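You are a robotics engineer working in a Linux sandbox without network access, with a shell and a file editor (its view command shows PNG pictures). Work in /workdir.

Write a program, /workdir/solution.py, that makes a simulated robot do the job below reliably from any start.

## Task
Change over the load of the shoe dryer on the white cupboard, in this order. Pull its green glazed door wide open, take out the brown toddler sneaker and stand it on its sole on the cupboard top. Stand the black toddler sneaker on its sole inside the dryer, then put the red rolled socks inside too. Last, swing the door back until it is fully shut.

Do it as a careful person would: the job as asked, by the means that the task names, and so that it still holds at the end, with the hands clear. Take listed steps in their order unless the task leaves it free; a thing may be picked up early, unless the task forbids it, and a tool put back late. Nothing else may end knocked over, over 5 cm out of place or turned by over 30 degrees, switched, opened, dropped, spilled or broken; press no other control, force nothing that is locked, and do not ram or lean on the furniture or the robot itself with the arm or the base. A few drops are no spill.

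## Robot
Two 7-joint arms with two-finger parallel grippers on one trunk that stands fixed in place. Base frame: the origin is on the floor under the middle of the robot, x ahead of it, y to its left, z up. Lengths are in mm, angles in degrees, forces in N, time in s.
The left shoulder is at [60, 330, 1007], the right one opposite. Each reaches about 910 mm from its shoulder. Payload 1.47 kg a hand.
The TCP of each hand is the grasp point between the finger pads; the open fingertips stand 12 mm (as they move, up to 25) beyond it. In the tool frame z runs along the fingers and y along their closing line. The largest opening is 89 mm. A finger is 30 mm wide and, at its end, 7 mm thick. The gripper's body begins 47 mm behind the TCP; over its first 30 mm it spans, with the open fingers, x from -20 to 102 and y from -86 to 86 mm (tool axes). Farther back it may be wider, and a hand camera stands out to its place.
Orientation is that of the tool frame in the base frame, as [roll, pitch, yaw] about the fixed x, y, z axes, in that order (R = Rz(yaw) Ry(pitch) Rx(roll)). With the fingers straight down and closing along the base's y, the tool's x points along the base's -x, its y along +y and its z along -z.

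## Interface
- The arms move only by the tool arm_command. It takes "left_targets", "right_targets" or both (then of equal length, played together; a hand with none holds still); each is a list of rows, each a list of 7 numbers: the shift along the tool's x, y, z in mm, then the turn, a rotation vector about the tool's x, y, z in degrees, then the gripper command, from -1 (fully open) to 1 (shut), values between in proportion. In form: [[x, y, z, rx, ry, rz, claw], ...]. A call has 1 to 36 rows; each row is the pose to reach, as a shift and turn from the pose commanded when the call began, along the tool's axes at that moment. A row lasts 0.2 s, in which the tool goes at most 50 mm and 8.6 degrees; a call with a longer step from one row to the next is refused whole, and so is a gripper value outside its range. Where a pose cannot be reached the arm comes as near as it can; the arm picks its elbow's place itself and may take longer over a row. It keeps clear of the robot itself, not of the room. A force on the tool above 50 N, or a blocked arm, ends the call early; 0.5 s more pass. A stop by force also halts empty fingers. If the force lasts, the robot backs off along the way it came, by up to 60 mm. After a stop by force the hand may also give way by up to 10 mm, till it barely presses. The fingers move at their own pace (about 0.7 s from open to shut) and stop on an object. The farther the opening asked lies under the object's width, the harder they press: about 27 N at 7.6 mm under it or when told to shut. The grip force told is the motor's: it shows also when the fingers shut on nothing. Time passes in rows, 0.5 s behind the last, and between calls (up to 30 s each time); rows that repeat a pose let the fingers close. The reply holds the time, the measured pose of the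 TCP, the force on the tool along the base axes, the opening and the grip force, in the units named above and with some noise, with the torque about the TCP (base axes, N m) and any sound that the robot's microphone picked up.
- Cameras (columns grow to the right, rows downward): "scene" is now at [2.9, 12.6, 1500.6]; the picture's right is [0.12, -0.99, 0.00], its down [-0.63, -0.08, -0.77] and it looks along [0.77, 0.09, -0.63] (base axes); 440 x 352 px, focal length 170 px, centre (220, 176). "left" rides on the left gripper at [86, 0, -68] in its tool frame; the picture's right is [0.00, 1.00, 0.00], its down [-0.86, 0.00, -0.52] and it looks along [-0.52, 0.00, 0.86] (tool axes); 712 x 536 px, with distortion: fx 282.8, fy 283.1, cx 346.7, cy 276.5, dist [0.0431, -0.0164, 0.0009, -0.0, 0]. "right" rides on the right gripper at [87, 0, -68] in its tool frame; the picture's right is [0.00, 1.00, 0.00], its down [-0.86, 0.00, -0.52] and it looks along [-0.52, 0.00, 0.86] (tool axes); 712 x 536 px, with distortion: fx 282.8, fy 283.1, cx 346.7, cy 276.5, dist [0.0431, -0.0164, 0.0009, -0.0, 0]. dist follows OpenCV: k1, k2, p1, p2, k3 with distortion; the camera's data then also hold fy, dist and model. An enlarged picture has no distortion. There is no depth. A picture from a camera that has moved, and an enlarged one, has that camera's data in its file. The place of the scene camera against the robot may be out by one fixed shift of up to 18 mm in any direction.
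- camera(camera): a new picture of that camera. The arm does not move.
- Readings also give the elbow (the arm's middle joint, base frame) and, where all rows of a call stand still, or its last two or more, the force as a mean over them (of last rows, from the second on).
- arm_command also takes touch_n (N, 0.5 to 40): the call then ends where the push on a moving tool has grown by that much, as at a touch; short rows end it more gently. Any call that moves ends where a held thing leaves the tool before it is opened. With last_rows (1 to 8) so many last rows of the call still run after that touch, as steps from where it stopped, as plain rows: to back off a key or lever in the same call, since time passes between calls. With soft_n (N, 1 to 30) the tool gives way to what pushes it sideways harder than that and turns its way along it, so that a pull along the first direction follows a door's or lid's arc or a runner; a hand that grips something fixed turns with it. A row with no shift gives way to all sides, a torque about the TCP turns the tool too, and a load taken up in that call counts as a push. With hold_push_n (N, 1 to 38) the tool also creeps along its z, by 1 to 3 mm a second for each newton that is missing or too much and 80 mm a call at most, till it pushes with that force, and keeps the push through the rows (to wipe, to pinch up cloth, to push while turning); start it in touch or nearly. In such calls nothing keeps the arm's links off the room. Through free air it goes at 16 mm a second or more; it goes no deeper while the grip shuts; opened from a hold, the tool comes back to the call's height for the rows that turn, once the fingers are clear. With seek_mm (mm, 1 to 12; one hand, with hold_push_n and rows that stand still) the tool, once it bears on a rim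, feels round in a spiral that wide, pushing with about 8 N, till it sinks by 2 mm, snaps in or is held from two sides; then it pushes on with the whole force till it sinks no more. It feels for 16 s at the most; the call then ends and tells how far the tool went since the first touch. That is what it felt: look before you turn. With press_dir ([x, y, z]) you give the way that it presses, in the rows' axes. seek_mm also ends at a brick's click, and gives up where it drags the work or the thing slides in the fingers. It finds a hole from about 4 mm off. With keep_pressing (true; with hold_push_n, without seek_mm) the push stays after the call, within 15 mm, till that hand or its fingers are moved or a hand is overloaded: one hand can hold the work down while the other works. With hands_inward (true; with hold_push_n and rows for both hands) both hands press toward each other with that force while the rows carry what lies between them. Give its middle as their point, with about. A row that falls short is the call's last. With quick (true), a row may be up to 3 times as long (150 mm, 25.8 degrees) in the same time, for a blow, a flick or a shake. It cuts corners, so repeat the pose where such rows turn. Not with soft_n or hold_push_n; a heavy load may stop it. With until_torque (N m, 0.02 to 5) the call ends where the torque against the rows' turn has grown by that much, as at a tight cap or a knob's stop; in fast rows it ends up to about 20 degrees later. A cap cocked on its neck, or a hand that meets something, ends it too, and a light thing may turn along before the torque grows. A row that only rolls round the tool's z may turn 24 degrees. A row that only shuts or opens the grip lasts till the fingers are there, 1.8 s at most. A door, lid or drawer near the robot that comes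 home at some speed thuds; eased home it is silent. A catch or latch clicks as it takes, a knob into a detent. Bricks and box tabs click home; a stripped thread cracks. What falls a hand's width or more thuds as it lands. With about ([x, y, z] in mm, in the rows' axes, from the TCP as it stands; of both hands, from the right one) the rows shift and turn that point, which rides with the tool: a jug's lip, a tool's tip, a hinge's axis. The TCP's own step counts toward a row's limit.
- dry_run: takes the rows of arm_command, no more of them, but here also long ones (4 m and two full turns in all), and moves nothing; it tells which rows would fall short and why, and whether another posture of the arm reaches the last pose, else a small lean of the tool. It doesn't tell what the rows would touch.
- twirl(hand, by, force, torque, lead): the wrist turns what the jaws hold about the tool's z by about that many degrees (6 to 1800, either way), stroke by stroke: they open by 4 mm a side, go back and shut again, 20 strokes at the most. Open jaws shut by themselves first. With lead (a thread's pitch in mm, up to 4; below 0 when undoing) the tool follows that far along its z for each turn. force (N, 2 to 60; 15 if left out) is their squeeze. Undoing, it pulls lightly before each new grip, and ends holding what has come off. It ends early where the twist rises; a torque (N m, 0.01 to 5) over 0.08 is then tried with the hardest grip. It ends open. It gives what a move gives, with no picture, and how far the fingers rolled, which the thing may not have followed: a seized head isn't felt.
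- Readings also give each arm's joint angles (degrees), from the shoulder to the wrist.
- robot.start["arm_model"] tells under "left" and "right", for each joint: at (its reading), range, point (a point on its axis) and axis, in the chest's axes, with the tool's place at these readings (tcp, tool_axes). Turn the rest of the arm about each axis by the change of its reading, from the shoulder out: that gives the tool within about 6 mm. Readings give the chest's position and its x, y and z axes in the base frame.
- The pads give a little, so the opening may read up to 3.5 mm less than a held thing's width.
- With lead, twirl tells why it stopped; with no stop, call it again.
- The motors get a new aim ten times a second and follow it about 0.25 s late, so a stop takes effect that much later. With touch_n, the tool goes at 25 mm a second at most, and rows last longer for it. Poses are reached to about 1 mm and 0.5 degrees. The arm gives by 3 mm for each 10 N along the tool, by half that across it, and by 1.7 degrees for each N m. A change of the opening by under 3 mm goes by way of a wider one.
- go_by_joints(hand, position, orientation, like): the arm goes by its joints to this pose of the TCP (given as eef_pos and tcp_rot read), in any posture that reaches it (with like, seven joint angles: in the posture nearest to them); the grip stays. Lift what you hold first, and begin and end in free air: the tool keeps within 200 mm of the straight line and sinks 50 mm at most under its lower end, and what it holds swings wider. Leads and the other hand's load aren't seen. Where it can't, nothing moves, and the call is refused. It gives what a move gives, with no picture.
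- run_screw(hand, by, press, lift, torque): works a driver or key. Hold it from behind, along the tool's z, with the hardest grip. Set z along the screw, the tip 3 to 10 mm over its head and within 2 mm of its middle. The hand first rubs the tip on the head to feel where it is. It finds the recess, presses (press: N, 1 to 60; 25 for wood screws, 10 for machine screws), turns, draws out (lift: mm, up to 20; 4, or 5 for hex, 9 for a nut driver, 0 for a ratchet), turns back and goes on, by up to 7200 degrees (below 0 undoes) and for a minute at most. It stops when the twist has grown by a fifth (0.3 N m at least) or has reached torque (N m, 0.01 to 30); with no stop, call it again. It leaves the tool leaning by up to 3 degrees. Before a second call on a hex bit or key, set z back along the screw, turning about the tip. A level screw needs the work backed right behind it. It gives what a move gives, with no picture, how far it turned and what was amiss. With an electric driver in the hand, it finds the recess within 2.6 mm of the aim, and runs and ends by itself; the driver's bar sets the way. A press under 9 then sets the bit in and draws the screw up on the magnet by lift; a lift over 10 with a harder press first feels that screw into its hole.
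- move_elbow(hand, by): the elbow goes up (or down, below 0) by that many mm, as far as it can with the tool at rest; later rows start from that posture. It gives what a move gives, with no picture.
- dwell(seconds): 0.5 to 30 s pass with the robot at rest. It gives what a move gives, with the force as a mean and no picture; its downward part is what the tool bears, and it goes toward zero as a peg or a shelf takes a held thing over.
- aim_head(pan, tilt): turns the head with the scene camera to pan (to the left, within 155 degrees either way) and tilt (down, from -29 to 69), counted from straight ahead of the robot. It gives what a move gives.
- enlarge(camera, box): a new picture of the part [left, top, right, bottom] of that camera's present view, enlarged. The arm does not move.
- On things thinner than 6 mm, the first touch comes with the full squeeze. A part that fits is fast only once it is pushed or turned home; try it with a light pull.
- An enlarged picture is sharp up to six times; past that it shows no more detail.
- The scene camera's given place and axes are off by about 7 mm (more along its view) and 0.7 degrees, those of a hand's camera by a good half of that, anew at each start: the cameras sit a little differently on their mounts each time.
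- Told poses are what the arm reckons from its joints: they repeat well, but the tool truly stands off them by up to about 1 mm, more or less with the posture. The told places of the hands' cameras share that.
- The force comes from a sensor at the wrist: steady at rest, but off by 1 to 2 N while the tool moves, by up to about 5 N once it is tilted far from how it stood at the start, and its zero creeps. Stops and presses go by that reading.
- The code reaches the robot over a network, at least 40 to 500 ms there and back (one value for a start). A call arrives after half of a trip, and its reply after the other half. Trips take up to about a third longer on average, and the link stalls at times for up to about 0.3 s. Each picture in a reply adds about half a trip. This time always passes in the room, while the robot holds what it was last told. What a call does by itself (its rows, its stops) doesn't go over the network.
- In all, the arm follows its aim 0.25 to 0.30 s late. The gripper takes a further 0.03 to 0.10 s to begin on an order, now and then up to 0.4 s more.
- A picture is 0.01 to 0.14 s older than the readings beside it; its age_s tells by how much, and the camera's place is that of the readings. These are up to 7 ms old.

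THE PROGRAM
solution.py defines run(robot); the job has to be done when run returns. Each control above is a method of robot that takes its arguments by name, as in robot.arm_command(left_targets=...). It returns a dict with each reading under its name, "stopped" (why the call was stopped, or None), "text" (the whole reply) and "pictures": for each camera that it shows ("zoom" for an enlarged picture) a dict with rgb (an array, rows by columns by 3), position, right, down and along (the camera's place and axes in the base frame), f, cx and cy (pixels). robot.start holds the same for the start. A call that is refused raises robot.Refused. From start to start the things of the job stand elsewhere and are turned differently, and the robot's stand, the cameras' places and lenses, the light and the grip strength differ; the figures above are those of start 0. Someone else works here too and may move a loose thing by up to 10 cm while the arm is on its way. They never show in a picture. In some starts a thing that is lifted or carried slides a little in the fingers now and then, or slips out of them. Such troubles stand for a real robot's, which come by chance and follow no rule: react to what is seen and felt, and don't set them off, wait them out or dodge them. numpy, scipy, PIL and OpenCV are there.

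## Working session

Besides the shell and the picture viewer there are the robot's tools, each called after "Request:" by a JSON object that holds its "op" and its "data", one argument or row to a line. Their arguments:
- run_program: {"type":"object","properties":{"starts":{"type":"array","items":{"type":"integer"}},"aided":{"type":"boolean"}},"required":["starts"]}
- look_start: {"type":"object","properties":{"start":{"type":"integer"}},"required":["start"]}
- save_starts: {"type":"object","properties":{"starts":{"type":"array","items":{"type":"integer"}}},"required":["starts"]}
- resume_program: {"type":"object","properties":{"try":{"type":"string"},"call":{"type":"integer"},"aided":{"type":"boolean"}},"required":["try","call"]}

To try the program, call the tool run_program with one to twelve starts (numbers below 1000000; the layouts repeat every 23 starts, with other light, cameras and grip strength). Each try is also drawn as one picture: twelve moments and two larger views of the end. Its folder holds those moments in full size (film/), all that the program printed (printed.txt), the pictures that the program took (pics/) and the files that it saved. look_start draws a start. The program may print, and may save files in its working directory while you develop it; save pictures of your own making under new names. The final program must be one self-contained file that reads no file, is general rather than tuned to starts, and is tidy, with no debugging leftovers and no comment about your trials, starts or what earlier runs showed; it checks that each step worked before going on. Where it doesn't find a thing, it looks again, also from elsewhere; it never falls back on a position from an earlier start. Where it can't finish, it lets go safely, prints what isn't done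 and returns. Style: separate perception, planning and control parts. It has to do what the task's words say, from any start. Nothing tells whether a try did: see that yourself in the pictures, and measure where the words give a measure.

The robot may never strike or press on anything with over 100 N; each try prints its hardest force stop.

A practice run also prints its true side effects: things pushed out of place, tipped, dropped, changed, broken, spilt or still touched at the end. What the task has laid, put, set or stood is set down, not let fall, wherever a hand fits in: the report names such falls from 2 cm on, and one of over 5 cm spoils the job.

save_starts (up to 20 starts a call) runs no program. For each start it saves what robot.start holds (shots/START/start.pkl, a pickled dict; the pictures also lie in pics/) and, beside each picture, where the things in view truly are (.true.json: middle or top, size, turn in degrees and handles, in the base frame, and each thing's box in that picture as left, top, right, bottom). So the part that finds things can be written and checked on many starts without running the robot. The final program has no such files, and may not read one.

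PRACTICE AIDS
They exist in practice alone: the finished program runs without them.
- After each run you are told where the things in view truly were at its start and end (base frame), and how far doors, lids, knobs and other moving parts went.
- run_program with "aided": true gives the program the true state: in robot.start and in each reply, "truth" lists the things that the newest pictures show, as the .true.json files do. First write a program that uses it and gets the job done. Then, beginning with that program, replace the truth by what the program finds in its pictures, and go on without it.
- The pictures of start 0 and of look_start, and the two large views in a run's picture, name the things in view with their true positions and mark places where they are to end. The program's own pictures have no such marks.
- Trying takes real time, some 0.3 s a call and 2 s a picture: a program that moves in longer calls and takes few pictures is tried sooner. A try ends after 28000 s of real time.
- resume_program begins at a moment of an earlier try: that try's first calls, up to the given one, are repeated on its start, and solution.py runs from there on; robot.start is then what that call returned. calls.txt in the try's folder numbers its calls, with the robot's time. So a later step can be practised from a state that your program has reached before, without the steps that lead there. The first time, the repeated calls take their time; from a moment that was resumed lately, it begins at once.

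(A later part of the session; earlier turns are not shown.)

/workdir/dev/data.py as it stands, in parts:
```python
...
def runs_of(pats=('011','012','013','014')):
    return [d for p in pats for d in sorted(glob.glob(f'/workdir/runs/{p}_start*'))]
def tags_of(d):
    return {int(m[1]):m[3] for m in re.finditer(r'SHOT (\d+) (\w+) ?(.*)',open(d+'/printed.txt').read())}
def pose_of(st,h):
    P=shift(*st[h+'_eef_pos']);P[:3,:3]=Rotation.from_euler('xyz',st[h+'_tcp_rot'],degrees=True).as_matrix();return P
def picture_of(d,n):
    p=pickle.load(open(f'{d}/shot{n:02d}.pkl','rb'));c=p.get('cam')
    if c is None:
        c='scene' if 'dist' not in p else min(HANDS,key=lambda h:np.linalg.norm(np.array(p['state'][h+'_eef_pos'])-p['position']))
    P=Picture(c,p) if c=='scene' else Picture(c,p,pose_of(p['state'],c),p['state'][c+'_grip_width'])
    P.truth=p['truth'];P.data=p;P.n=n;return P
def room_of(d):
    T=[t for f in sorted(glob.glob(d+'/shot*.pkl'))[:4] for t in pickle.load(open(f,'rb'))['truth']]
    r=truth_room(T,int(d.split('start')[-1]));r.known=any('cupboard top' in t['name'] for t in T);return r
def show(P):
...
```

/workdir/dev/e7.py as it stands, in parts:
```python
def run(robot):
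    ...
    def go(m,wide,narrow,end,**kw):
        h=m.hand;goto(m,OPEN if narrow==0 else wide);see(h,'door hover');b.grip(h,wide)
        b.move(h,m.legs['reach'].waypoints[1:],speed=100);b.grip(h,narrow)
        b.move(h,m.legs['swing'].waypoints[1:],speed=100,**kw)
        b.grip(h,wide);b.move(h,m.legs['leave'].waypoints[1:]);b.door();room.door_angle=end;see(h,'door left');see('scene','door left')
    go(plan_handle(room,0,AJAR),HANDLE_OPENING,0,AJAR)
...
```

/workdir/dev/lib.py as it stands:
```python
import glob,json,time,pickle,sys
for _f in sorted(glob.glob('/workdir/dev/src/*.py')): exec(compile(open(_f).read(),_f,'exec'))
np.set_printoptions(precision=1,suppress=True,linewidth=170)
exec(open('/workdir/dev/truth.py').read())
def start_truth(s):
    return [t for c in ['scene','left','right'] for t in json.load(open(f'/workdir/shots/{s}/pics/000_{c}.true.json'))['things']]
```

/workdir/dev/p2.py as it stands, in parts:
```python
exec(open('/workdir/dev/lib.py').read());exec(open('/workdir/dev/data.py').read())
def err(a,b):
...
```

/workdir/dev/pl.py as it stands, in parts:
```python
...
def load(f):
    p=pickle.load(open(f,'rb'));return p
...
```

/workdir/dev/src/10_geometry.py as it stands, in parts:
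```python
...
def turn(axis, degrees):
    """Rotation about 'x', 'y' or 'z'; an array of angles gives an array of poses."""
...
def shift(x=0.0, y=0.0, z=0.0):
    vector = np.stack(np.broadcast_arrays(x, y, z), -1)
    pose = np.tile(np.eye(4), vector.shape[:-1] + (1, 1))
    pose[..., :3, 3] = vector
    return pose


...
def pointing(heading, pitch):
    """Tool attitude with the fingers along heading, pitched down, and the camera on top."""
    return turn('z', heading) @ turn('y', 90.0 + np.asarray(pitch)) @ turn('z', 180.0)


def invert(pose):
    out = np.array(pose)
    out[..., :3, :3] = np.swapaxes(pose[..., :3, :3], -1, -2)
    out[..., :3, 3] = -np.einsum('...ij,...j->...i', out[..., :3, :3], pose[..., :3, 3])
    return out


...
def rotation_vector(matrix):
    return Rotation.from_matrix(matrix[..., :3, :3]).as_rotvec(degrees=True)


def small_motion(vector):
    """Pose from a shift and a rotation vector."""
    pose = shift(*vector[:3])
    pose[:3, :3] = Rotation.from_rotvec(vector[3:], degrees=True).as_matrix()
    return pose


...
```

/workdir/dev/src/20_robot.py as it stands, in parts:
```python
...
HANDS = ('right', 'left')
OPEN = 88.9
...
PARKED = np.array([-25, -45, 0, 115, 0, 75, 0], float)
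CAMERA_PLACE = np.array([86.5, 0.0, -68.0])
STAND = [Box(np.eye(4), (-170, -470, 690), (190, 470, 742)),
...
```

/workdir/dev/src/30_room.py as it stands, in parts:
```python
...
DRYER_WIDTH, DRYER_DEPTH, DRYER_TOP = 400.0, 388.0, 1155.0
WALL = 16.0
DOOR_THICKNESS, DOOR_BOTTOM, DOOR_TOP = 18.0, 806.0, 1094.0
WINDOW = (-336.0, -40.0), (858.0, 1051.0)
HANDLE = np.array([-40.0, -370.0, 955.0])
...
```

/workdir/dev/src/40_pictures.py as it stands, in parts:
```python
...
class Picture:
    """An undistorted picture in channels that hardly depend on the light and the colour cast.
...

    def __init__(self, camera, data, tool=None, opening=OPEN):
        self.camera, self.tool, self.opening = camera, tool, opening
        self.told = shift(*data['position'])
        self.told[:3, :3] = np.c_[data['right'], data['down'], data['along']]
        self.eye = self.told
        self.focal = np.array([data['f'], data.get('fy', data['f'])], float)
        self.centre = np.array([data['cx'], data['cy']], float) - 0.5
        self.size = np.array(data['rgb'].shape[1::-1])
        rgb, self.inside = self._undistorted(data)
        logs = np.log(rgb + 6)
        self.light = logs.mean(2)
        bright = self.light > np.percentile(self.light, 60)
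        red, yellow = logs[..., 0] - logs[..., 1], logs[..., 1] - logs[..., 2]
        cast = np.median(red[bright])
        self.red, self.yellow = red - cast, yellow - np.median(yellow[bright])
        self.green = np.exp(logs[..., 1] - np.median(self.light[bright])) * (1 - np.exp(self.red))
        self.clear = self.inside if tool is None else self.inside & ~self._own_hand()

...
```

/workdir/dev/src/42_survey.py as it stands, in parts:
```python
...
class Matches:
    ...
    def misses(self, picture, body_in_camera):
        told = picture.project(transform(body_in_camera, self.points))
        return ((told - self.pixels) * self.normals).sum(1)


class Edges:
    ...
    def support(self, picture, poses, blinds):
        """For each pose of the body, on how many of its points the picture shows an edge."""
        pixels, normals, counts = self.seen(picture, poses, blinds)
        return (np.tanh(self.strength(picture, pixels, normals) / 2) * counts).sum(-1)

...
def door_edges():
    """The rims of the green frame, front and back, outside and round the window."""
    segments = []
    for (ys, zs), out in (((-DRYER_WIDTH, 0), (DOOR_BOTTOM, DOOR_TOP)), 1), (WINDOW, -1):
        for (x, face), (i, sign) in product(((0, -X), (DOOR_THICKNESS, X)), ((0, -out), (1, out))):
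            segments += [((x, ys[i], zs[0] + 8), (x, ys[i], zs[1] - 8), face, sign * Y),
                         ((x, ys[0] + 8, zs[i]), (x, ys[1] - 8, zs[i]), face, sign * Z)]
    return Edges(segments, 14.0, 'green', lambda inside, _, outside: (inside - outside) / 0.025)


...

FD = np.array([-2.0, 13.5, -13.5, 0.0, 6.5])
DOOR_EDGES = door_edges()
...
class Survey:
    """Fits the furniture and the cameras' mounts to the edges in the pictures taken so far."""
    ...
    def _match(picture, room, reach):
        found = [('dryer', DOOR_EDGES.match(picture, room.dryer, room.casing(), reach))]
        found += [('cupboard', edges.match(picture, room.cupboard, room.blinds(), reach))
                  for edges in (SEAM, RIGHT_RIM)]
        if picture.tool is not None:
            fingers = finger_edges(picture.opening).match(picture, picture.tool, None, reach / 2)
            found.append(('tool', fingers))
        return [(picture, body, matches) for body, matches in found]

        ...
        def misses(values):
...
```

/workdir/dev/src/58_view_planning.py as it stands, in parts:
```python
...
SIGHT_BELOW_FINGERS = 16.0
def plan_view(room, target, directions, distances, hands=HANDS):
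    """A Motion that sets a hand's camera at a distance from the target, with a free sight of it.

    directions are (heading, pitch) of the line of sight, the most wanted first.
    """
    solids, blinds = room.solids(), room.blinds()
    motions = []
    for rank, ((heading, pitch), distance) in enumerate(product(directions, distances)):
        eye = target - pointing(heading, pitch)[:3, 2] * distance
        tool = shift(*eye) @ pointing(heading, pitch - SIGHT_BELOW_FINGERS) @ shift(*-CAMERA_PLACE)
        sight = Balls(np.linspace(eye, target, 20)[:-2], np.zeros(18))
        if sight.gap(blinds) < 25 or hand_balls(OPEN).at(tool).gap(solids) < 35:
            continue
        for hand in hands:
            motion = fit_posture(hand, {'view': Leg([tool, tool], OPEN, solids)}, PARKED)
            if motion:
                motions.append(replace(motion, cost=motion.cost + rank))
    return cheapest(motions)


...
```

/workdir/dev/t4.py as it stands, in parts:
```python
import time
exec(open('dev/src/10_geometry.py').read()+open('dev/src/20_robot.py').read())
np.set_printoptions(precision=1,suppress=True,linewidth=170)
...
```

View /workdir/dev/sheet.png

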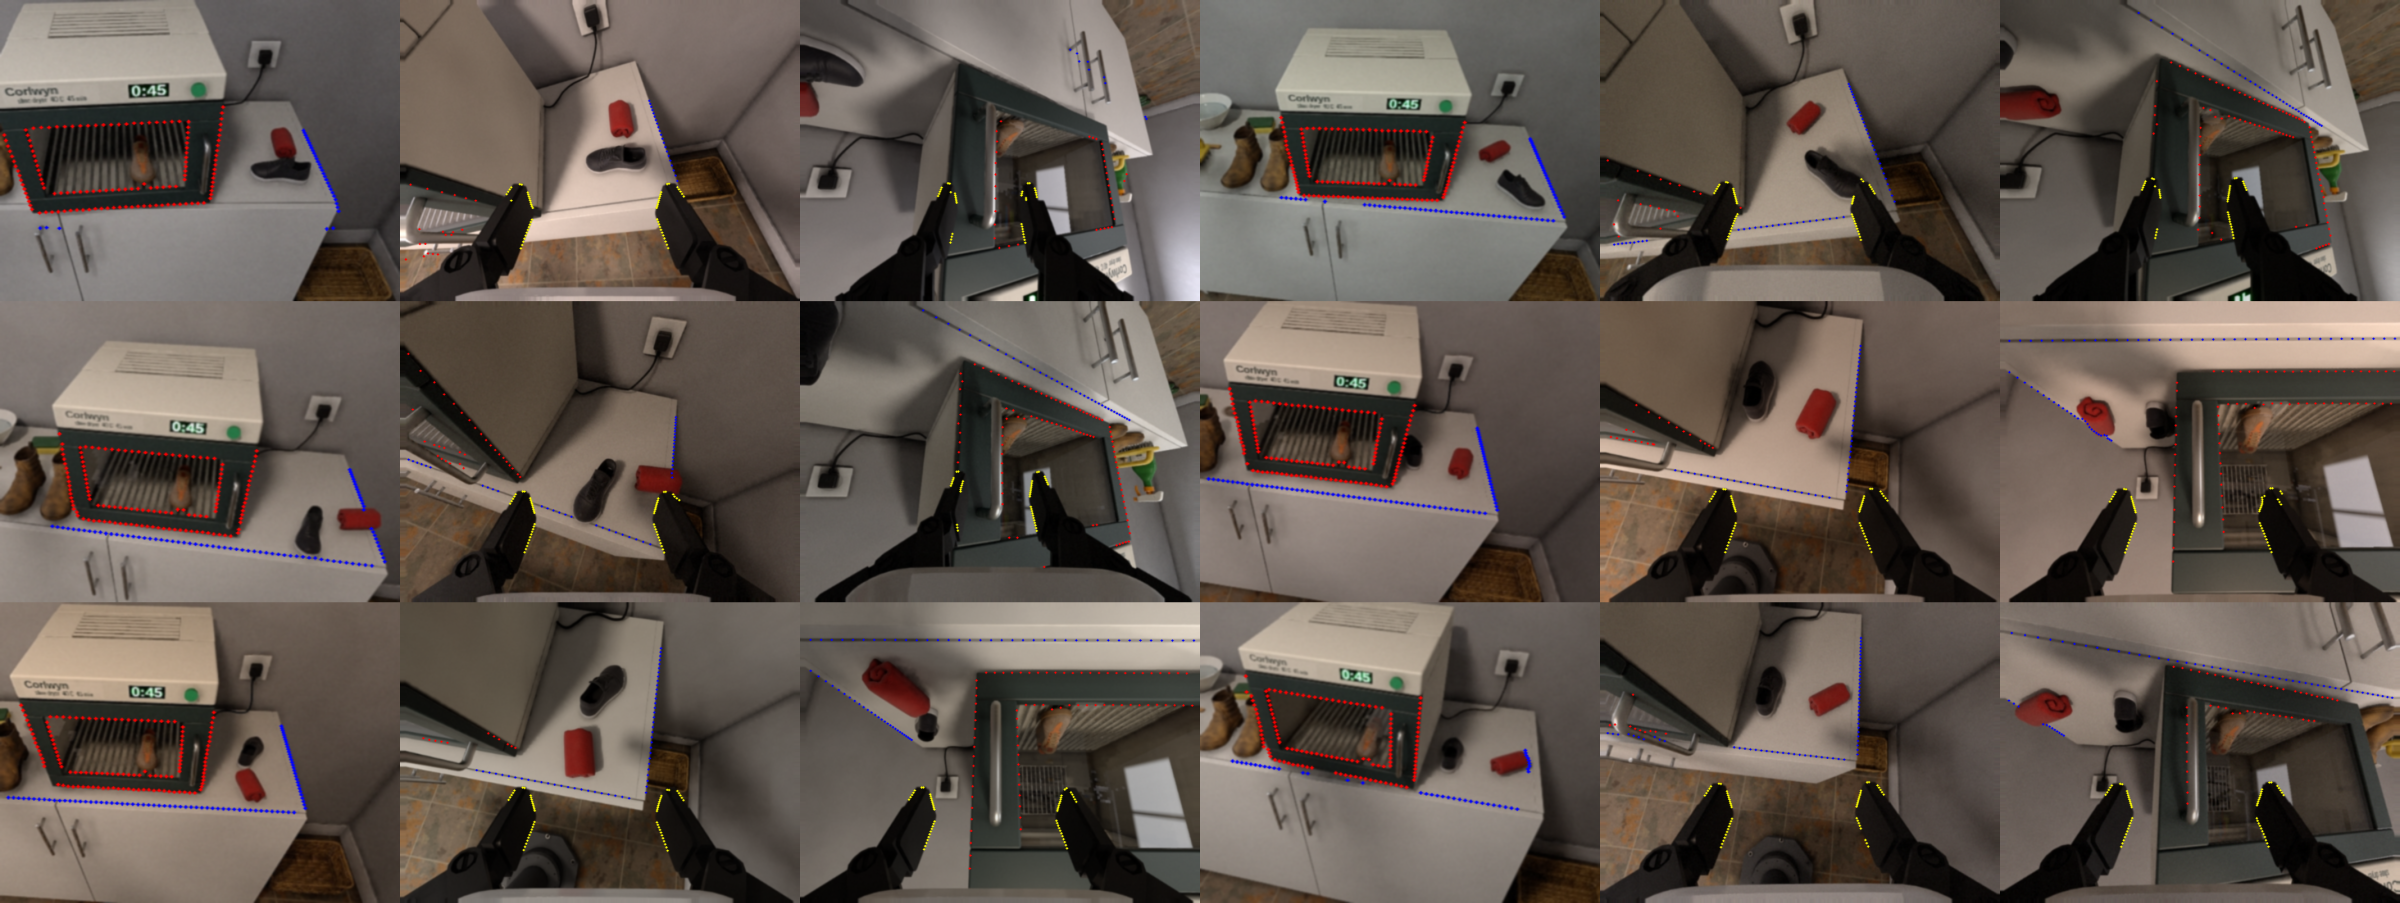

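```bash
cd /workdir; sed -i 's/-645/-650/g' dev/truth.py; cat > dev/p3.py <<'E'
# fit dimensions with the true poses
exec(open('/workdir/dev/lib.py').read());exec(open('/workdir/dev/data.py').read())
from scipy.sparse import lil_matrix
names='front back right left bottom top wr wl wb wt seam rim tip near far pad thick'.split()
rows=[];ds=runs_of();errors=np.ravel(list(MOUNT_ERRORS.values()))
def design(body,pts,P,kind):
    A=np.zeros((len(pts),3,len(names)));I=names.index
    if body=='dryer':
        for k,(ax,v) in dict(front=(0,0),back=(0,DOOR_THICKNESS),right=(1,-DRYER_WIDTH),left=(1,0),bottom=(2,DOOR_BOTTOM),top=(2,DOOR_TOP),wr=(1,WINDOW[0][0]),wl=(1,WINDOW[0][1]),wb=(2,WINDOW[1][0]),wt=(2,WINDOW[1][1])).items():
            A[np.abs(pts[:,ax]-v)<1e-6,ax,I(k)]=1
    elif body=='cupboard':
        A[np.abs(pts[:,0]+1)<1e-6,0,I('seam')]=1;A[np.abs(pts[:,1])<1e-6,1,I('rim')]=1
    else:
        A[:,2,I('tip')]=1;A[np.abs(pts[:,0]-FD[1])<1e-6,0,I('near')]=1;A[np.abs(pts[:,0]-FD[2])<1e-6,0,I('far')]=1
        A[:,1,I('pad')]=np.sign(pts[:,1]);b=np.abs(np.abs(pts[:,1])-(P.opening/2+FD[3]+FD[4]))<1e-6;A[b,1,I('thick')]=np.sign(pts[b,1])
    return A
mounts=np.zeros((len(ds),18));dims=np.zeros(len(names));pics=[]
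for i,d in enumerate(ds):
    T=room_of(d);tg=tags_of(d)
    ns=[(1,1),(2,0),(3,1)]+([(4,1),(5,1)] if '011' in d else [(max(k for k in tg if tg[k]=='door left')-1,1)] )
    for n,door in ns:
        P=picture_of(d,n);pics.append((i,P,door,T))
        if n==1:
            st=np.arange(-40,41,2.);sh=shift(*np.array(list(product(st,st))).T);b=sh[DOOR_EDGES.support(P,sh@T.dryer,()).argmax()]
            mounts[i,:3]=-P.told[:3,:3].T@b[:3,3]
cams=list(MOUNT_ERRORS)
for reach in (12,8,6,5):
    found=[]
    for i,P,door,T in pics:
        c=cams.index(P.camera);P.eye=P.told@small_motion(mounts[i,6*c:6*c+6])
        for _,b,m in Survey._match(P,T,reach):
            if (b=='dryer' and not door) or (b=='cupboard' and not T.known) or not len(m.points): continue
            found.append((i,c,P,b,m,{'dryer':T.dryer,'cupboard':T.cupboard,'tool':P.tool}[b],design(b,m.points,P,0)))
    def res(v,raw=False):
        dm=v[:len(names)];M=v[len(names):].reshape(-1,18);out=[]
        for i,c,P,b,m,F,A in found:
            out.append(replace(m,points=m.points+A@dm).misses(P,invert(P.told@small_motion(M[i,6*c:6*c+6]))@F))
        if raw: return out
        p=np.concatenate(out);return np.r_[.4*p/(1+p**2)**.25,(M/errors).ravel(),dm/5]
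    n=sum(len(f[4].points) for f in found);N=len(names);S=lil_matrix((n+mounts.size+N,N+mounts.size),dtype=int);k=0
    for i,c,P,b,m,F,A in found:
        S[k:k+len(m.points),:N]=1;S[k:k+len(m.points),N+18*i+6*c:N+18*i+6*c+6]=1;k+=len(m.points)
    for j in range(mounts.size): S[k+j,N+j]=1
    for j in range(N): S[k+mounts.size+j,j]=1
    v=least_squares(res,np.r_[dims,mounts.ravel()],jac_sparsity=S,x_scale='jac',max_nfev=25).x;dims=v[:N];mounts=v[N:].reshape(-1,18)
    print(reach,dict(zip(names,dims.round(1).tolist())))
r=res(v,True)
for b in('dryer','cupboard','tool'):
    for sc in(0,1): 
        x=[a for a,f in zip(r,found) if f[3]==b and (f[1]==0)==sc]
        if x: print(b,sc,np.percentile(np.abs(np.concatenate(x)),[50,75,90]).round(2)*10)
print(mounts[:,6:]);print(mounts.mean(0))
E
export OMP_NUM_THREADS=1 OPENBLAS_NUM_THREADS=1; time python3 dev/p3.py
```

```text
12 {'front': 1.9, 'back': -11.3, 'right': 1.1, 'left': -2.4, 'bottom': 7.9, 'top': 1.9, 'wr': -4.3, 'wl': 1.1, 'wb': 7.3, 'wt': 4.8, 'seam': -0.3, 'rim': -0.3, 'tip': 1.6, 'near': 0.5, 'far': -1.3, 'pad': 0.1, 'thick': 1.0}
8 {'front': 2.0, 'back': -5.1, 'right': 1.1, 'left': -1.7, 'bottom': 7.0, 'top': 2.9, 'wr': -4.3, 'wl': 3.8, 'wb': 3.1, 'wt': 4.8, 'seam': -0.3, 'rim': -0.6, 'tip': 1.0, 'near': 1.1, 'far': -1.0, 'pad': 0.0, 'thick': 0.8}
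6 {'front': 1.7, 'back': -3.2, 'right': 1.2, 'left': -2.0, 'bottom': 5.8, 'top': 3.0, 'wr': -4.2, 'wl': 3.1, 'wb': 1.7, 'wt': 4.5, 'seam': -0.4, 'rim': -0.7, 'tip': 1.0, 'near': 1.1, 'far': -0.9, 'pad': 0.0, 'thick': 0.8}
5 {'front': 1.6, 'back': -2.9, 'right': 1.2, 'left': -2.0, 'bottom': 5.2, 'top': 2.9, 'wr': -3.9, 'wl': 3.2, 'wb': 1.4, 'wt': 3.9, 'seam': -0.4, 'rim': -0.7, 'tip': 0.9, 'near': 1.2, 'far': -0.8, 'pad': 0.0, 'thick': 0.7}
dryer 0 [2.8 4.8 8.8]
dryer 1 [2.2 3.7 5.2]
cupboard 0 [2.4 4.9 9.4]
cupboard 1 [0.8 1.4 2.3]
tool 0 [ 8.2 19.2 38.2]
[[ 2.6 -1.7  1.1 -0.1 -0.1  0.2 -0.3  5.  -1.2 -0.2 -0.2  0.1]
 [-0.4  2.6  3.5 -0.1  0.2  0.1  4.9 -4.3 -0.6 -0.   0.3 -0.2]
 [-0.2  1.7 -6.4 -0.1 -0.1 -0.   0.9  0.8  6.6  0.2  0.   0. ]
 [-0.7 -3.7 -1.5 -0.4  0.2 -0.2 -1.6  5.6 -3.3  0.3 -0.3 -0.1]
 [-1.6 -0.3  1.8 -0.  -0.1  0.3  0.   0.   0.   0.   0.   0. ]
 [-1.6  0.7  1.5 -0.2 -0.  -0.3  0.   0.   0.   0.   0.   0. ]
 [ 1.   3.6  2.6 -0.3  0.3  0.2  0.   0.   0.   0.   0.   0. ]
 [ 1.9 -3.2 -0.5 -0.2  0.1  0.1 -1.  -3.  -1.3  0.   0.5  0. ]
 [ 2.5  2.1 -1.1 -0.1 -0.3  0.2  0.   0.   0.   0.   0.   0. ]
 [-2.   0.  -0.5 -0.2  0.3  0.3  0.   0.   0.   0.   0.   0. ]]
[-9.7 -2.9  1.3 -0.1 -0.  -0.1  0.2  0.2  0.  -0.2  0.   0.1  0.3  0.4  0.   0.   0.  -0. ]
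real	0m23.323s
user	0m22.587s
sys	0m0.566s
```

```bash
cd /workdir; python3 - <<'E'
p='dev/src/30_room.py';s=open(p).read()
s=s.replace("18.0, 806.0, 1094.0","18.0, 809.0, 1097.0").replace("WINDOW = (-336.0, -40.0), (858.0, 1051.0)","WINDOW = (-340.0, -37.0), (859.0, 1055.0)")
open(p,'w').write(s)
p='dev/src/42_survey.py';s=open(p).read()
s=s.replace('''    segments = []
    for (ys, zs), out in (((-DRYER_WIDTH, 0), (DOOR_BOTTOM, DOOR_TOP)), 1), (WINDOW, -1):
        for (x, face), (i, sign) in product(((0, -X), (DOOR_THICKNESS, X)), ((0, -out), (1, out))):
''','''    segments, bevel = [], 1.5
    outer = (bevel - DRYER_WIDTH, -bevel), (DOOR_BOTTOM + bevel, DOOR_TOP - bevel)
    faces = (bevel, -X), (DOOR_THICKNESS - bevel, X)
    for (ys, zs), out in (outer, 1), (WINDOW, -1):
        for (x, face), (i, sign) in product(faces, ((0, -out), (1, out))):
''')
s=s.replace("FD = np.array([-2.0, 13.5, -13.5, 0.0, 6.5])","FD = np.array([-1.1, 14.7, -14.3, 0.0, 7.2])")
s=s.replace("        if picture.tool is not None:\n            fingers","        if picture.tool is not None and picture.opening > OPEN - 3:\n            fingers")
open(p,'w').write(s)
p='dev/p3.py';s=open(p).read()
s=s.replace("front=(0,0),back=(0,DOOR_THICKNESS),right=(1,-DRYER_WIDTH),left=(1,0),bottom=(2,DOOR_BOTTOM),top=(2,DOOR_TOP)","front=(0,1.5),back=(0,16.5),right=(1,-398.5),left=(1,-1.5),bottom=(2,DOOR_BOTTOM+1.5),top=(2,DOOR_TOP-1.5)")
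s+='''
for a,f in zip(r,found):
    if f[3]=='tool' and f[0]<4: print(f[0],f[2].n,f[2].camera,f[2].opening,a[:27])
'''
open(p,'w').write(s)
E
export OMP_NUM_THREADS=1 OPENBLAS_NUM_THREADS=1; time python3 dev/p3.py | cut -c1-230 | grep -v "^ \["
```

```text
12 {'front': 0.4, 'back': -11.9, 'right': -0.6, 'left': -0.8, 'bottom': 3.4, 'top': 0.8, 'wr': -0.4, 'wl': -2.1, 'wb': 7.6, 'wt': 1.2, 'seam': -0.4, 'rim': -0.3, 'tip': 7.3, 'near': -6.2, 'far': -8.6, 'pad': 3.9, 'thick': 1.0}
8 {'front': -0.1, 'back': -9.3, 'right': -0.5, 'left': -1.2, 'bottom': 3.7, 'top': 0.9, 'wr': -0.5, 'wl': -1.2, 'wb': 5.7, 'wt': 1.5, 'seam': -0.4, 'rim': -0.3, 'tip': 5.9, 'near': -4.8, 'far': -6.8, 'pad': 3.1, 'thick': 0.8}
6 {'front': -0.1, 'back': -7.2, 'right': -0.5, 'left': -1.2, 'bottom': 3.8, 'top': 0.9, 'wr': -0.6, 'wl': -0.6, 'wb': 4.3, 'wt': 1.4, 'seam': -0.4, 'rim': -0.3, 'tip': 5.8, 'near': -4.8, 'far': -6.8, 'pad': 3.0, 'thick': 0.8}
5 {'front': -0.1, 'back': -5.8, 'right': -0.5, 'left': -1.0, 'bottom': 3.7, 'top': 1.0, 'wr': -0.6, 'wl': 0.1, 'wb': 3.4, 'wt': 1.3, 'seam': -0.4, 'rim': -0.4, 'tip': 5.6, 'near': -4.8, 'far': -6.8, 'pad': 3.0, 'thick': 0.8}
dryer 0 [ 3.1  5.9 11.4]
dryer 1 [2.3 4.  5.9]
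cupboard 0 [ 2.3  4.9 10.6]
cupboard 1 [1.2 1.9 2.6]
tool 0 [ 7.6 16.3 36. ]
[[ 2.  -1.8  1.8 -0.1 -0.1  0.2 -0.4  5.1 -1.3 -0.1 -0.2  0.1]
[-9.4 -2.8  1.4 -0.2 -0.  -0.2  0.   0.1  0.5 -0.2  0.   0.1  0.3  0.4  0.   0.   0.  -0. ]
0 2 right 88.8 [-1.1 -1.2  1.1  1.   0.8  0.9  1.1 -5.7 -6.6  0.1 -1.8  1.9  1.6  1.7 -1.6 -1.6 -1.6 -1.8 -1.7 -0.5 -0.8 -0.6 -0.6 -0.7 -0.9 -1.  -1. ]
0 3 right 88.8 [ 0.7  0.6 -1.6 -2.3 -0.6  0.2  0.1  0.2  0.4  0.5  0.5  0.4 -0.5 -0.3 -0.4 -0.6 -0.6 -0.6 -0.4 -0.3 -0.3 -0.3 -0.4 -3.6  1.9  0.2  1. ]
0 4 left 88.8 [ 0.2 -0.2 -0.   0.2  0.2  0.2  0.4  0.4  0.3  0.3  0.5  0.4  0.2 -0.7  0.   0.  -0.1 -0.5 -0.   0.1  0.1  0.   0.   0.2  0.2  0.3  0.2]
1 2 right 88.8 [-0.5 -0.7  0.5  0.6  0.6  0.6  0.7  0.8  0.8  0.9  0.8  0.8  1.2  1.2  1.   0.7  0.9  1.   1.   1.   1.1  1.1  1.  -0.8 -0.9 -1.2 -1.3]
1 3 right 88.8 [ 3.6  3.4 -3.9 -5.3 -0.5 -0.7 -0.7 -0.6 -0.6 -0.5 -0.4 -0.5 -2.8 -2.9 -3.  -3.2 -3.2 -3.3 -3.3 -3.2 -3.2 -3.2 -3.3 -3.4  4.2  2.5 -0.5]
1 4 left 88.8 [-0.2 -0.3 -0.3 -0.4 -0.3 -0.3 -0.4 -0.5 -0.7 -0.5 -0.3 -0.7 -0.   0.1  0.1  0.  -2.9  0.5  0.2  0.3  0.4  0.5  0.1  0.1  0.  -0.  -0.1]
2 2 right 88.9 [-5.  -1.6  0.7  0.8  0.8  0.8  0.9  0.9  1.1  1.1  1.2  1.3  1.3  1.2  1.1  1.2  1.1  0.8  0.7 -0.2 -0.2 -0.4 -0.4 -0.4 -0.  -0.5 -0.9]
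2 3 right 88.9 [ 0.9  0.6 -1.  -0.9 -0.6 -0.6 -0.9 -1.5 -2.3 -3.  -2.1 -0.5 -0.6 -0.8 -1.  -1.  -1.  -1.2 -1.3 -1.4 -1.2 -1.1 -1.   2.3  1.1 -0.7 -0.7]
2 4 left 88.9 [-0.   0.1  0.1 -0.5 -0.4  0.2  0.4  0.3  0.2  0.   0.1  0.5 -0.1 -0.2 -0.3  0.3  0.   0.  -0.  -0.   0.1  0.2 -0.5 -0.6 -0.5 -0.5 -0.6]
3 2 right 88.8 [-0.9 -1.  -0.2 -0.2 -0.2 -0.3 -0.2 -0.   0.1  0.1  0.1  0.1  0.8  0.8  0.8  0.8  0.8  0.9  0.8  0.9  0.9  1.   0.7 -1.  -1.5 -4.7 -5.4]
3 3 right 88.8 [ 1.8  1.5 -0.   0.2  0.2  0.2  0.3  0.3  0.3  0.3  0.3  0.2 -1.1 -1.1 -1.1 -1.2 -1.4 -1.2 -1.2 -1.2 -1.1 -1.1 -1.1  2.4 -0.   1.2  1.9]
3 4 left 88.8 [-0.8 -1.1 -0.8 -0.6 -0.6 -0.6 -0.3 -0.1 -0.2 -0.2 -0.1 -0.1  0.7 -4.5  0.2  0.1 -0.  -0.2 -0.2  0.4  0.  -0.1  0.   0.1  0.1  0.2  0.2]
real	0m17.433s
user	0m17.062s
sys	0m0.448s
```

```bash
cd /workdir; cat > dev/p1.py <<'E'
exec(open('/workdir/dev/lib.py').read());exec(open('/workdir/dev/data.py').read())
np.set_printoptions(precision=2)
for h in HANDS:
    V=[]
    for s in range(23):
        st=pickle.load(open(f'shots/{s}/start.pkl','rb'));P=Picture(h,st['pictures'][h]);M=invert(pose_of(st,h))@P.told
        V.append(np.r_[M[:3,3],rotation_vector(turn('z',-90)@turn('y',31.1)@M)])
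    print(np.mean(V,0),np.std(V,0))
for d in runs_of()[:2]:
    for n in (2,3,4,5,6):
        P=picture_of(d,n);M=invert(P.tool)@P.told;print(M[:3,3],rotation_vector(turn('z',-90)@turn('y',31.1)@M))
E
export OMP_NUM_THREADS=1 OPENBLAS_NUM_THREADS=1; python3 dev/p1.py
```

```text
[ 86.41  -0.17 -68.05  -0.02   0.02  -0.02] [0.51 0.76 0.45 0.05 0.04 0.04]
[ 86.37  -0.17 -68.24  -0.01   0.02   0.  ] [0.55 0.76 0.16 0.06 0.06 0.05]
[ 86.44   0.87 -67.93] [-0.06 -0.04 -0.  ]
[ 85.82   0.14 -68.38] [ 0.08 -0.02  0.09]
[ 86.75  -0.96 -67.53] [-0.04  0.06  0.03]
[ 85.86  -0.97 -67.77] [-0.01  0.07 -0.  ]
[ 86.37   0.88 -67.72] [ 0.03 -0.03 -0.  ]
[ 87.25   0.79 -68.08] [-0.   -0.06 -0.06]
[ 85.83  -0.41 -68.69] [0.01 0.01 0.07]
[ 86.97  -0.76 -67.2 ] [-0.05 -0.02 -0.02]
[ 86.24  -1.05 -68.12] [-0.02  0.06  0.02]
[ 87.01   0.85 -67.84] [-0.03  0.    0.06]
```

```bash
cd /workdir; python3 - <<'E'
def sub(p,a,b):
    s=open(p).read();assert a in s,(p,a);open(p,'w').write(s.replace(a,b))
sub('dev/src/20_robot.py',"CAMERA_PLACE = np.array([86.5, 0.0, -68.0])","CAMERA_MOUNT = shift(86.4, 0, -68.1) @ turn('y', -31.1) @ turn('z', 90)")
sub('dev/src/58_view_planning.py',"        tool = shift(*eye) @ pointing(heading, pitch - SIGHT_BELOW_FINGERS) @ shift(*-CAMERA_PLACE)\n","        tool = (shift(*eye) @ pointing(heading, pitch - SIGHT_BELOW_FINGERS)\n                @ shift(*-CAMERA_MOUNT[:3, 3]))\n")
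sub('dev/src/40_pictures.py',"tool=None, opening=OPEN):\n        self.camera, self.tool, self.opening = camera, tool, opening\n","opening=OPEN):\n        self.camera, self.opening = camera, opening\n")
sub('dev/src/40_pictures.py',"        self.eye = self.told\n","        self.eye = self.told\n        self.tool = self.told @ invert(CAMERA_MOUNT) if camera in HANDS else None\n")
sub('dev/src/40_pictures.py',"self.inside if tool is None","self.inside if self.tool is None")
sub('dev/data.py',"pose_of(p['state'],c),","")
E
export OMP_NUM_THREADS=1 OPENBLAS_NUM_THREADS=1; time python3 dev/p3.py | cut -c1-230 | grep -v "^ \[" | head -18
```

```text
12 {'front': 0.8, 'back': -11.5, 'right': -0.8, 'left': -0.8, 'bottom': 3.2, 'top': 0.8, 'wr': -0.4, 'wl': -2.1, 'wb': 7.5, 'wt': 1.2, 'seam': -0.2, 'rim': -0.1, 'tip': -0.6, 'near': 0.8, 'far': 1.5, 'pad': -0.9, 'thick': 0.3}
8 {'front': 0.4, 'back': -9.5, 'right': -0.7, 'left': -1.2, 'bottom': 3.6, 'top': 0.8, 'wr': -0.5, 'wl': -1.7, 'wb': 6.1, 'wt': 1.4, 'seam': -0.2, 'rim': -0.1, 'tip': -1.5, 'near': 1.7, 'far': 2.6, 'pad': -1.4, 'thick': 0.1}
6 {'front': 0.4, 'back': -7.3, 'right': -0.7, 'left': -1.2, 'bottom': 3.6, 'top': 0.8, 'wr': -0.6, 'wl': -1.0, 'wb': 4.6, 'wt': 1.4, 'seam': -0.2, 'rim': -0.2, 'tip': -1.6, 'near': 1.7, 'far': 2.7, 'pad': -1.4, 'thick': 0.1}
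5 {'front': 0.5, 'back': -5.5, 'right': -0.8, 'left': -0.8, 'bottom': 3.4, 'top': 1.0, 'wr': -0.7, 'wl': 0.0, 'wb': 3.4, 'wt': 1.2, 'seam': -0.3, 'rim': -0.3, 'tip': -1.9, 'near': 1.6, 'far': 2.6, 'pad': -1.3, 'thick': 0.2}
dryer 0 [ 3.1  6.2 14. ]
dryer 1 [2.2 3.9 5.7]
cupboard 0 [ 2.3  4.7 10.5]
cupboard 1 [1.1 1.8 2.5]
tool 0 [2.  4.1 7.1]
[[ 2.  -0.9  2.3  0.1 -0.1  0.2 -1.3  4.5 -0.5 -0.2 -0.1  0.1]
[-9.1 -3.2  1.3 -0.2 -0.1 -0.1  0.2  0.3  0.6 -0.1 -0.   0.1 -0.2  0.2  0.3  0.   0.1 -0. ]
0 2 right 88.8 [-0.8 -0.7 -0.  -0.  -0.3 -0.3 -0.1  0.   0.1 -1.6 -3.4  0.2 -0.1  0.1 -0.   0.1  0.  -0.   0.   0.2 -0.1  0.6  0.6  0.5  0.3  0.1  0.1]
0 3 right 88.8 [-0.3 -0.5 -1.4 -2.1 -0.2  0.5  0.4  0.5  0.7  0.8  0.7  0.7  0.4  0.5  0.4  0.3  0.3  0.4  0.6  0.7  0.8  0.7  0.7 -4.5  0.8 -0.7  0.2]
0 4 left 88.8 [ 0.3 -0.   0.2  0.5  0.5  0.5  0.7  0.7  0.5  0.6  0.7  0.6  0.1 -0.5  0.1  0.1 -0.1 -0.6  0.1  0.1  0.1  0.1  0.1  0.2  0.2  0.3  0.3]
1 2 right 88.8 [-0.1 -0.1 -0.2 -0.1 -0.1 -0.1 -0.1  0.1  0.1  0.2  0.2  0.1  0.1  0.1 -0.1 -0.4 -0.3 -0.2 -0.2 -0.2 -0.1 -0.2 -0.2  0.5  0.4  0.1  0. ]
1 3 right 88.8 [ 0.1 -0.1 -4.5  0.4  0.3  0.3  0.3  0.4  0.5  0.5  0.5  0.4  0.1  0.1 -0.  -0.1 -0.  -0.1  0.   0.2  0.3  0.3  0.3  0.9 -0.2 -2.8 -6. ]
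1 4 left 88.8 [-0.3 -0.3  0.1 -0.   0.   0.1  0.  -0.1 -0.4 -0.3 -0.1 -0.1  0.1  0.2  0.2  0.2 -2.3 -4.4  0.6  0.3  0.3  0.4  0.4 -0.1 -0.1 -0.2 -0.2]
2 2 right 88.9 [-4.  -0.5  0.   0.2  0.2  0.2  0.3  0.3  0.1  0.2  0.2  0.2  0.3  0.2  0.1  0.1 -0.  -0.4 -0.4  0.9  0.8  0.7  0.7  0.7  0.4 -0.   0.3]
real	0m16.900s
user	0m15.816s
sys	0m0.641s
```

```bash
cd /workdir; sed -i 's|dm/5\]|dm/np.array([.1 if k in("back","pad") else 5 for k in names])]|' dev/p3.py; export OMP_NUM_THREADS=1 OPENBLAS_NUM_THREADS=1; time python3 dev/p3.py | cut -c1-230 | head -20
```

```text
12 {'front': 1.3, 'back': -0.1, 'right': -0.4, 'left': -0.8, 'bottom': 3.4, 'top': 0.4, 'wr': -0.9, 'wl': 3.4, 'wb': 0.0, 'wt': 3.0, 'seam': 0.5, 'rim': 0.2, 'tip': 1.9, 'near': -1.0, 'far': -0.8, 'pad': -0.0, 'thick': 0.4}
8 {'front': 0.9, 'back': -0.1, 'right': -0.4, 'left': -1.0, 'bottom': 3.6, 'top': 0.5, 'wr': -0.9, 'wl': 3.3, 'wb': -0.1, 'wt': 2.3, 'seam': 0.3, 'rim': 0.1, 'tip': 1.5, 'near': -0.8, 'far': -0.8, 'pad': -0.0, 'thick': 0.3}
6 {'front': 0.8, 'back': -0.1, 'right': -0.4, 'left': -1.0, 'bottom': 3.6, 'top': 0.7, 'wr': -0.9, 'wl': 2.9, 'wb': -0.1, 'wt': 1.8, 'seam': 0.2, 'rim': -0.1, 'tip': 1.3, 'near': -0.8, 'far': -0.7, 'pad': -0.0, 'thick': 0.4}
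5 {'front': 0.7, 'back': -0.1, 'right': -0.5, 'left': -0.9, 'bottom': 3.5, 'top': 0.8, 'wr': -0.9, 'wl': 2.8, 'wb': -0.2, 'wt': 1.5, 'seam': 0.1, 'rim': -0.2, 'tip': 1.0, 'near': -0.7, 'far': -0.6, 'pad': -0.0, 'thick': 0.4}
dryer 0 [ 3.6  7.5 14.7]
dryer 1 [2.6 4.4 6.5]
cupboard 0 [ 2.2  4.8 10.1]
cupboard 1 [1.  1.6 2.5]
tool 0 [2.1 4.4 7.9]
[[ 2.1 -1.   2.8  0.1 -0.1  0.2 -1.3  4.4  0.  -0.3 -0.1  0.2]
 [-0.1  2.   4.2 -0.2  0.1  0.1  3.9 -4.9  0.7 -0.   0.4 -0.2]
 [ 0.6  1.6 -6.2 -0.1 -0.2  0.   0.2  0.3  7.4  0.1  0.1 -0. ]
 [-0.4 -3.6 -0.7 -0.4  0.2 -0.2 -2.9  4.3 -2.4  0.1 -0.2 -0.1]
 [-1.4 -0.1  3.4  0.  -0.2  0.2  0.   0.   0.   0.   0.   0. ]
 [-0.7  0.6  2.4 -0.2 -0.2 -0.3  0.   0.   0.   0.   0.   0. ]
 [-0.4  4.   4.1 -0.1  0.4  0.2  0.   0.   0.   0.   0.   0. ]
 [ 2.2 -3.4  0.2 -0.2  0.   0.1 -1.8 -3.1 -0.7  0.   0.5  0. ]
 [ 1.4  1.4 -0.6 -0.3 -0.2  0.2  0.   0.   0.   0.   0.   0. ]
 [-1.9  0.1  1.7 -0.2  0.1  0.2  0.   0.   0.   0.   0.   0. ]]
[-9.  -3.1  1.3 -0.1 -0.1 -0.1  0.1  0.2  1.1 -0.2  0.   0.1 -0.2  0.1  0.5 -0.   0.1 -0. ]
real	0m20.620s
user	0m19.047s
sys	0m0.619s
```

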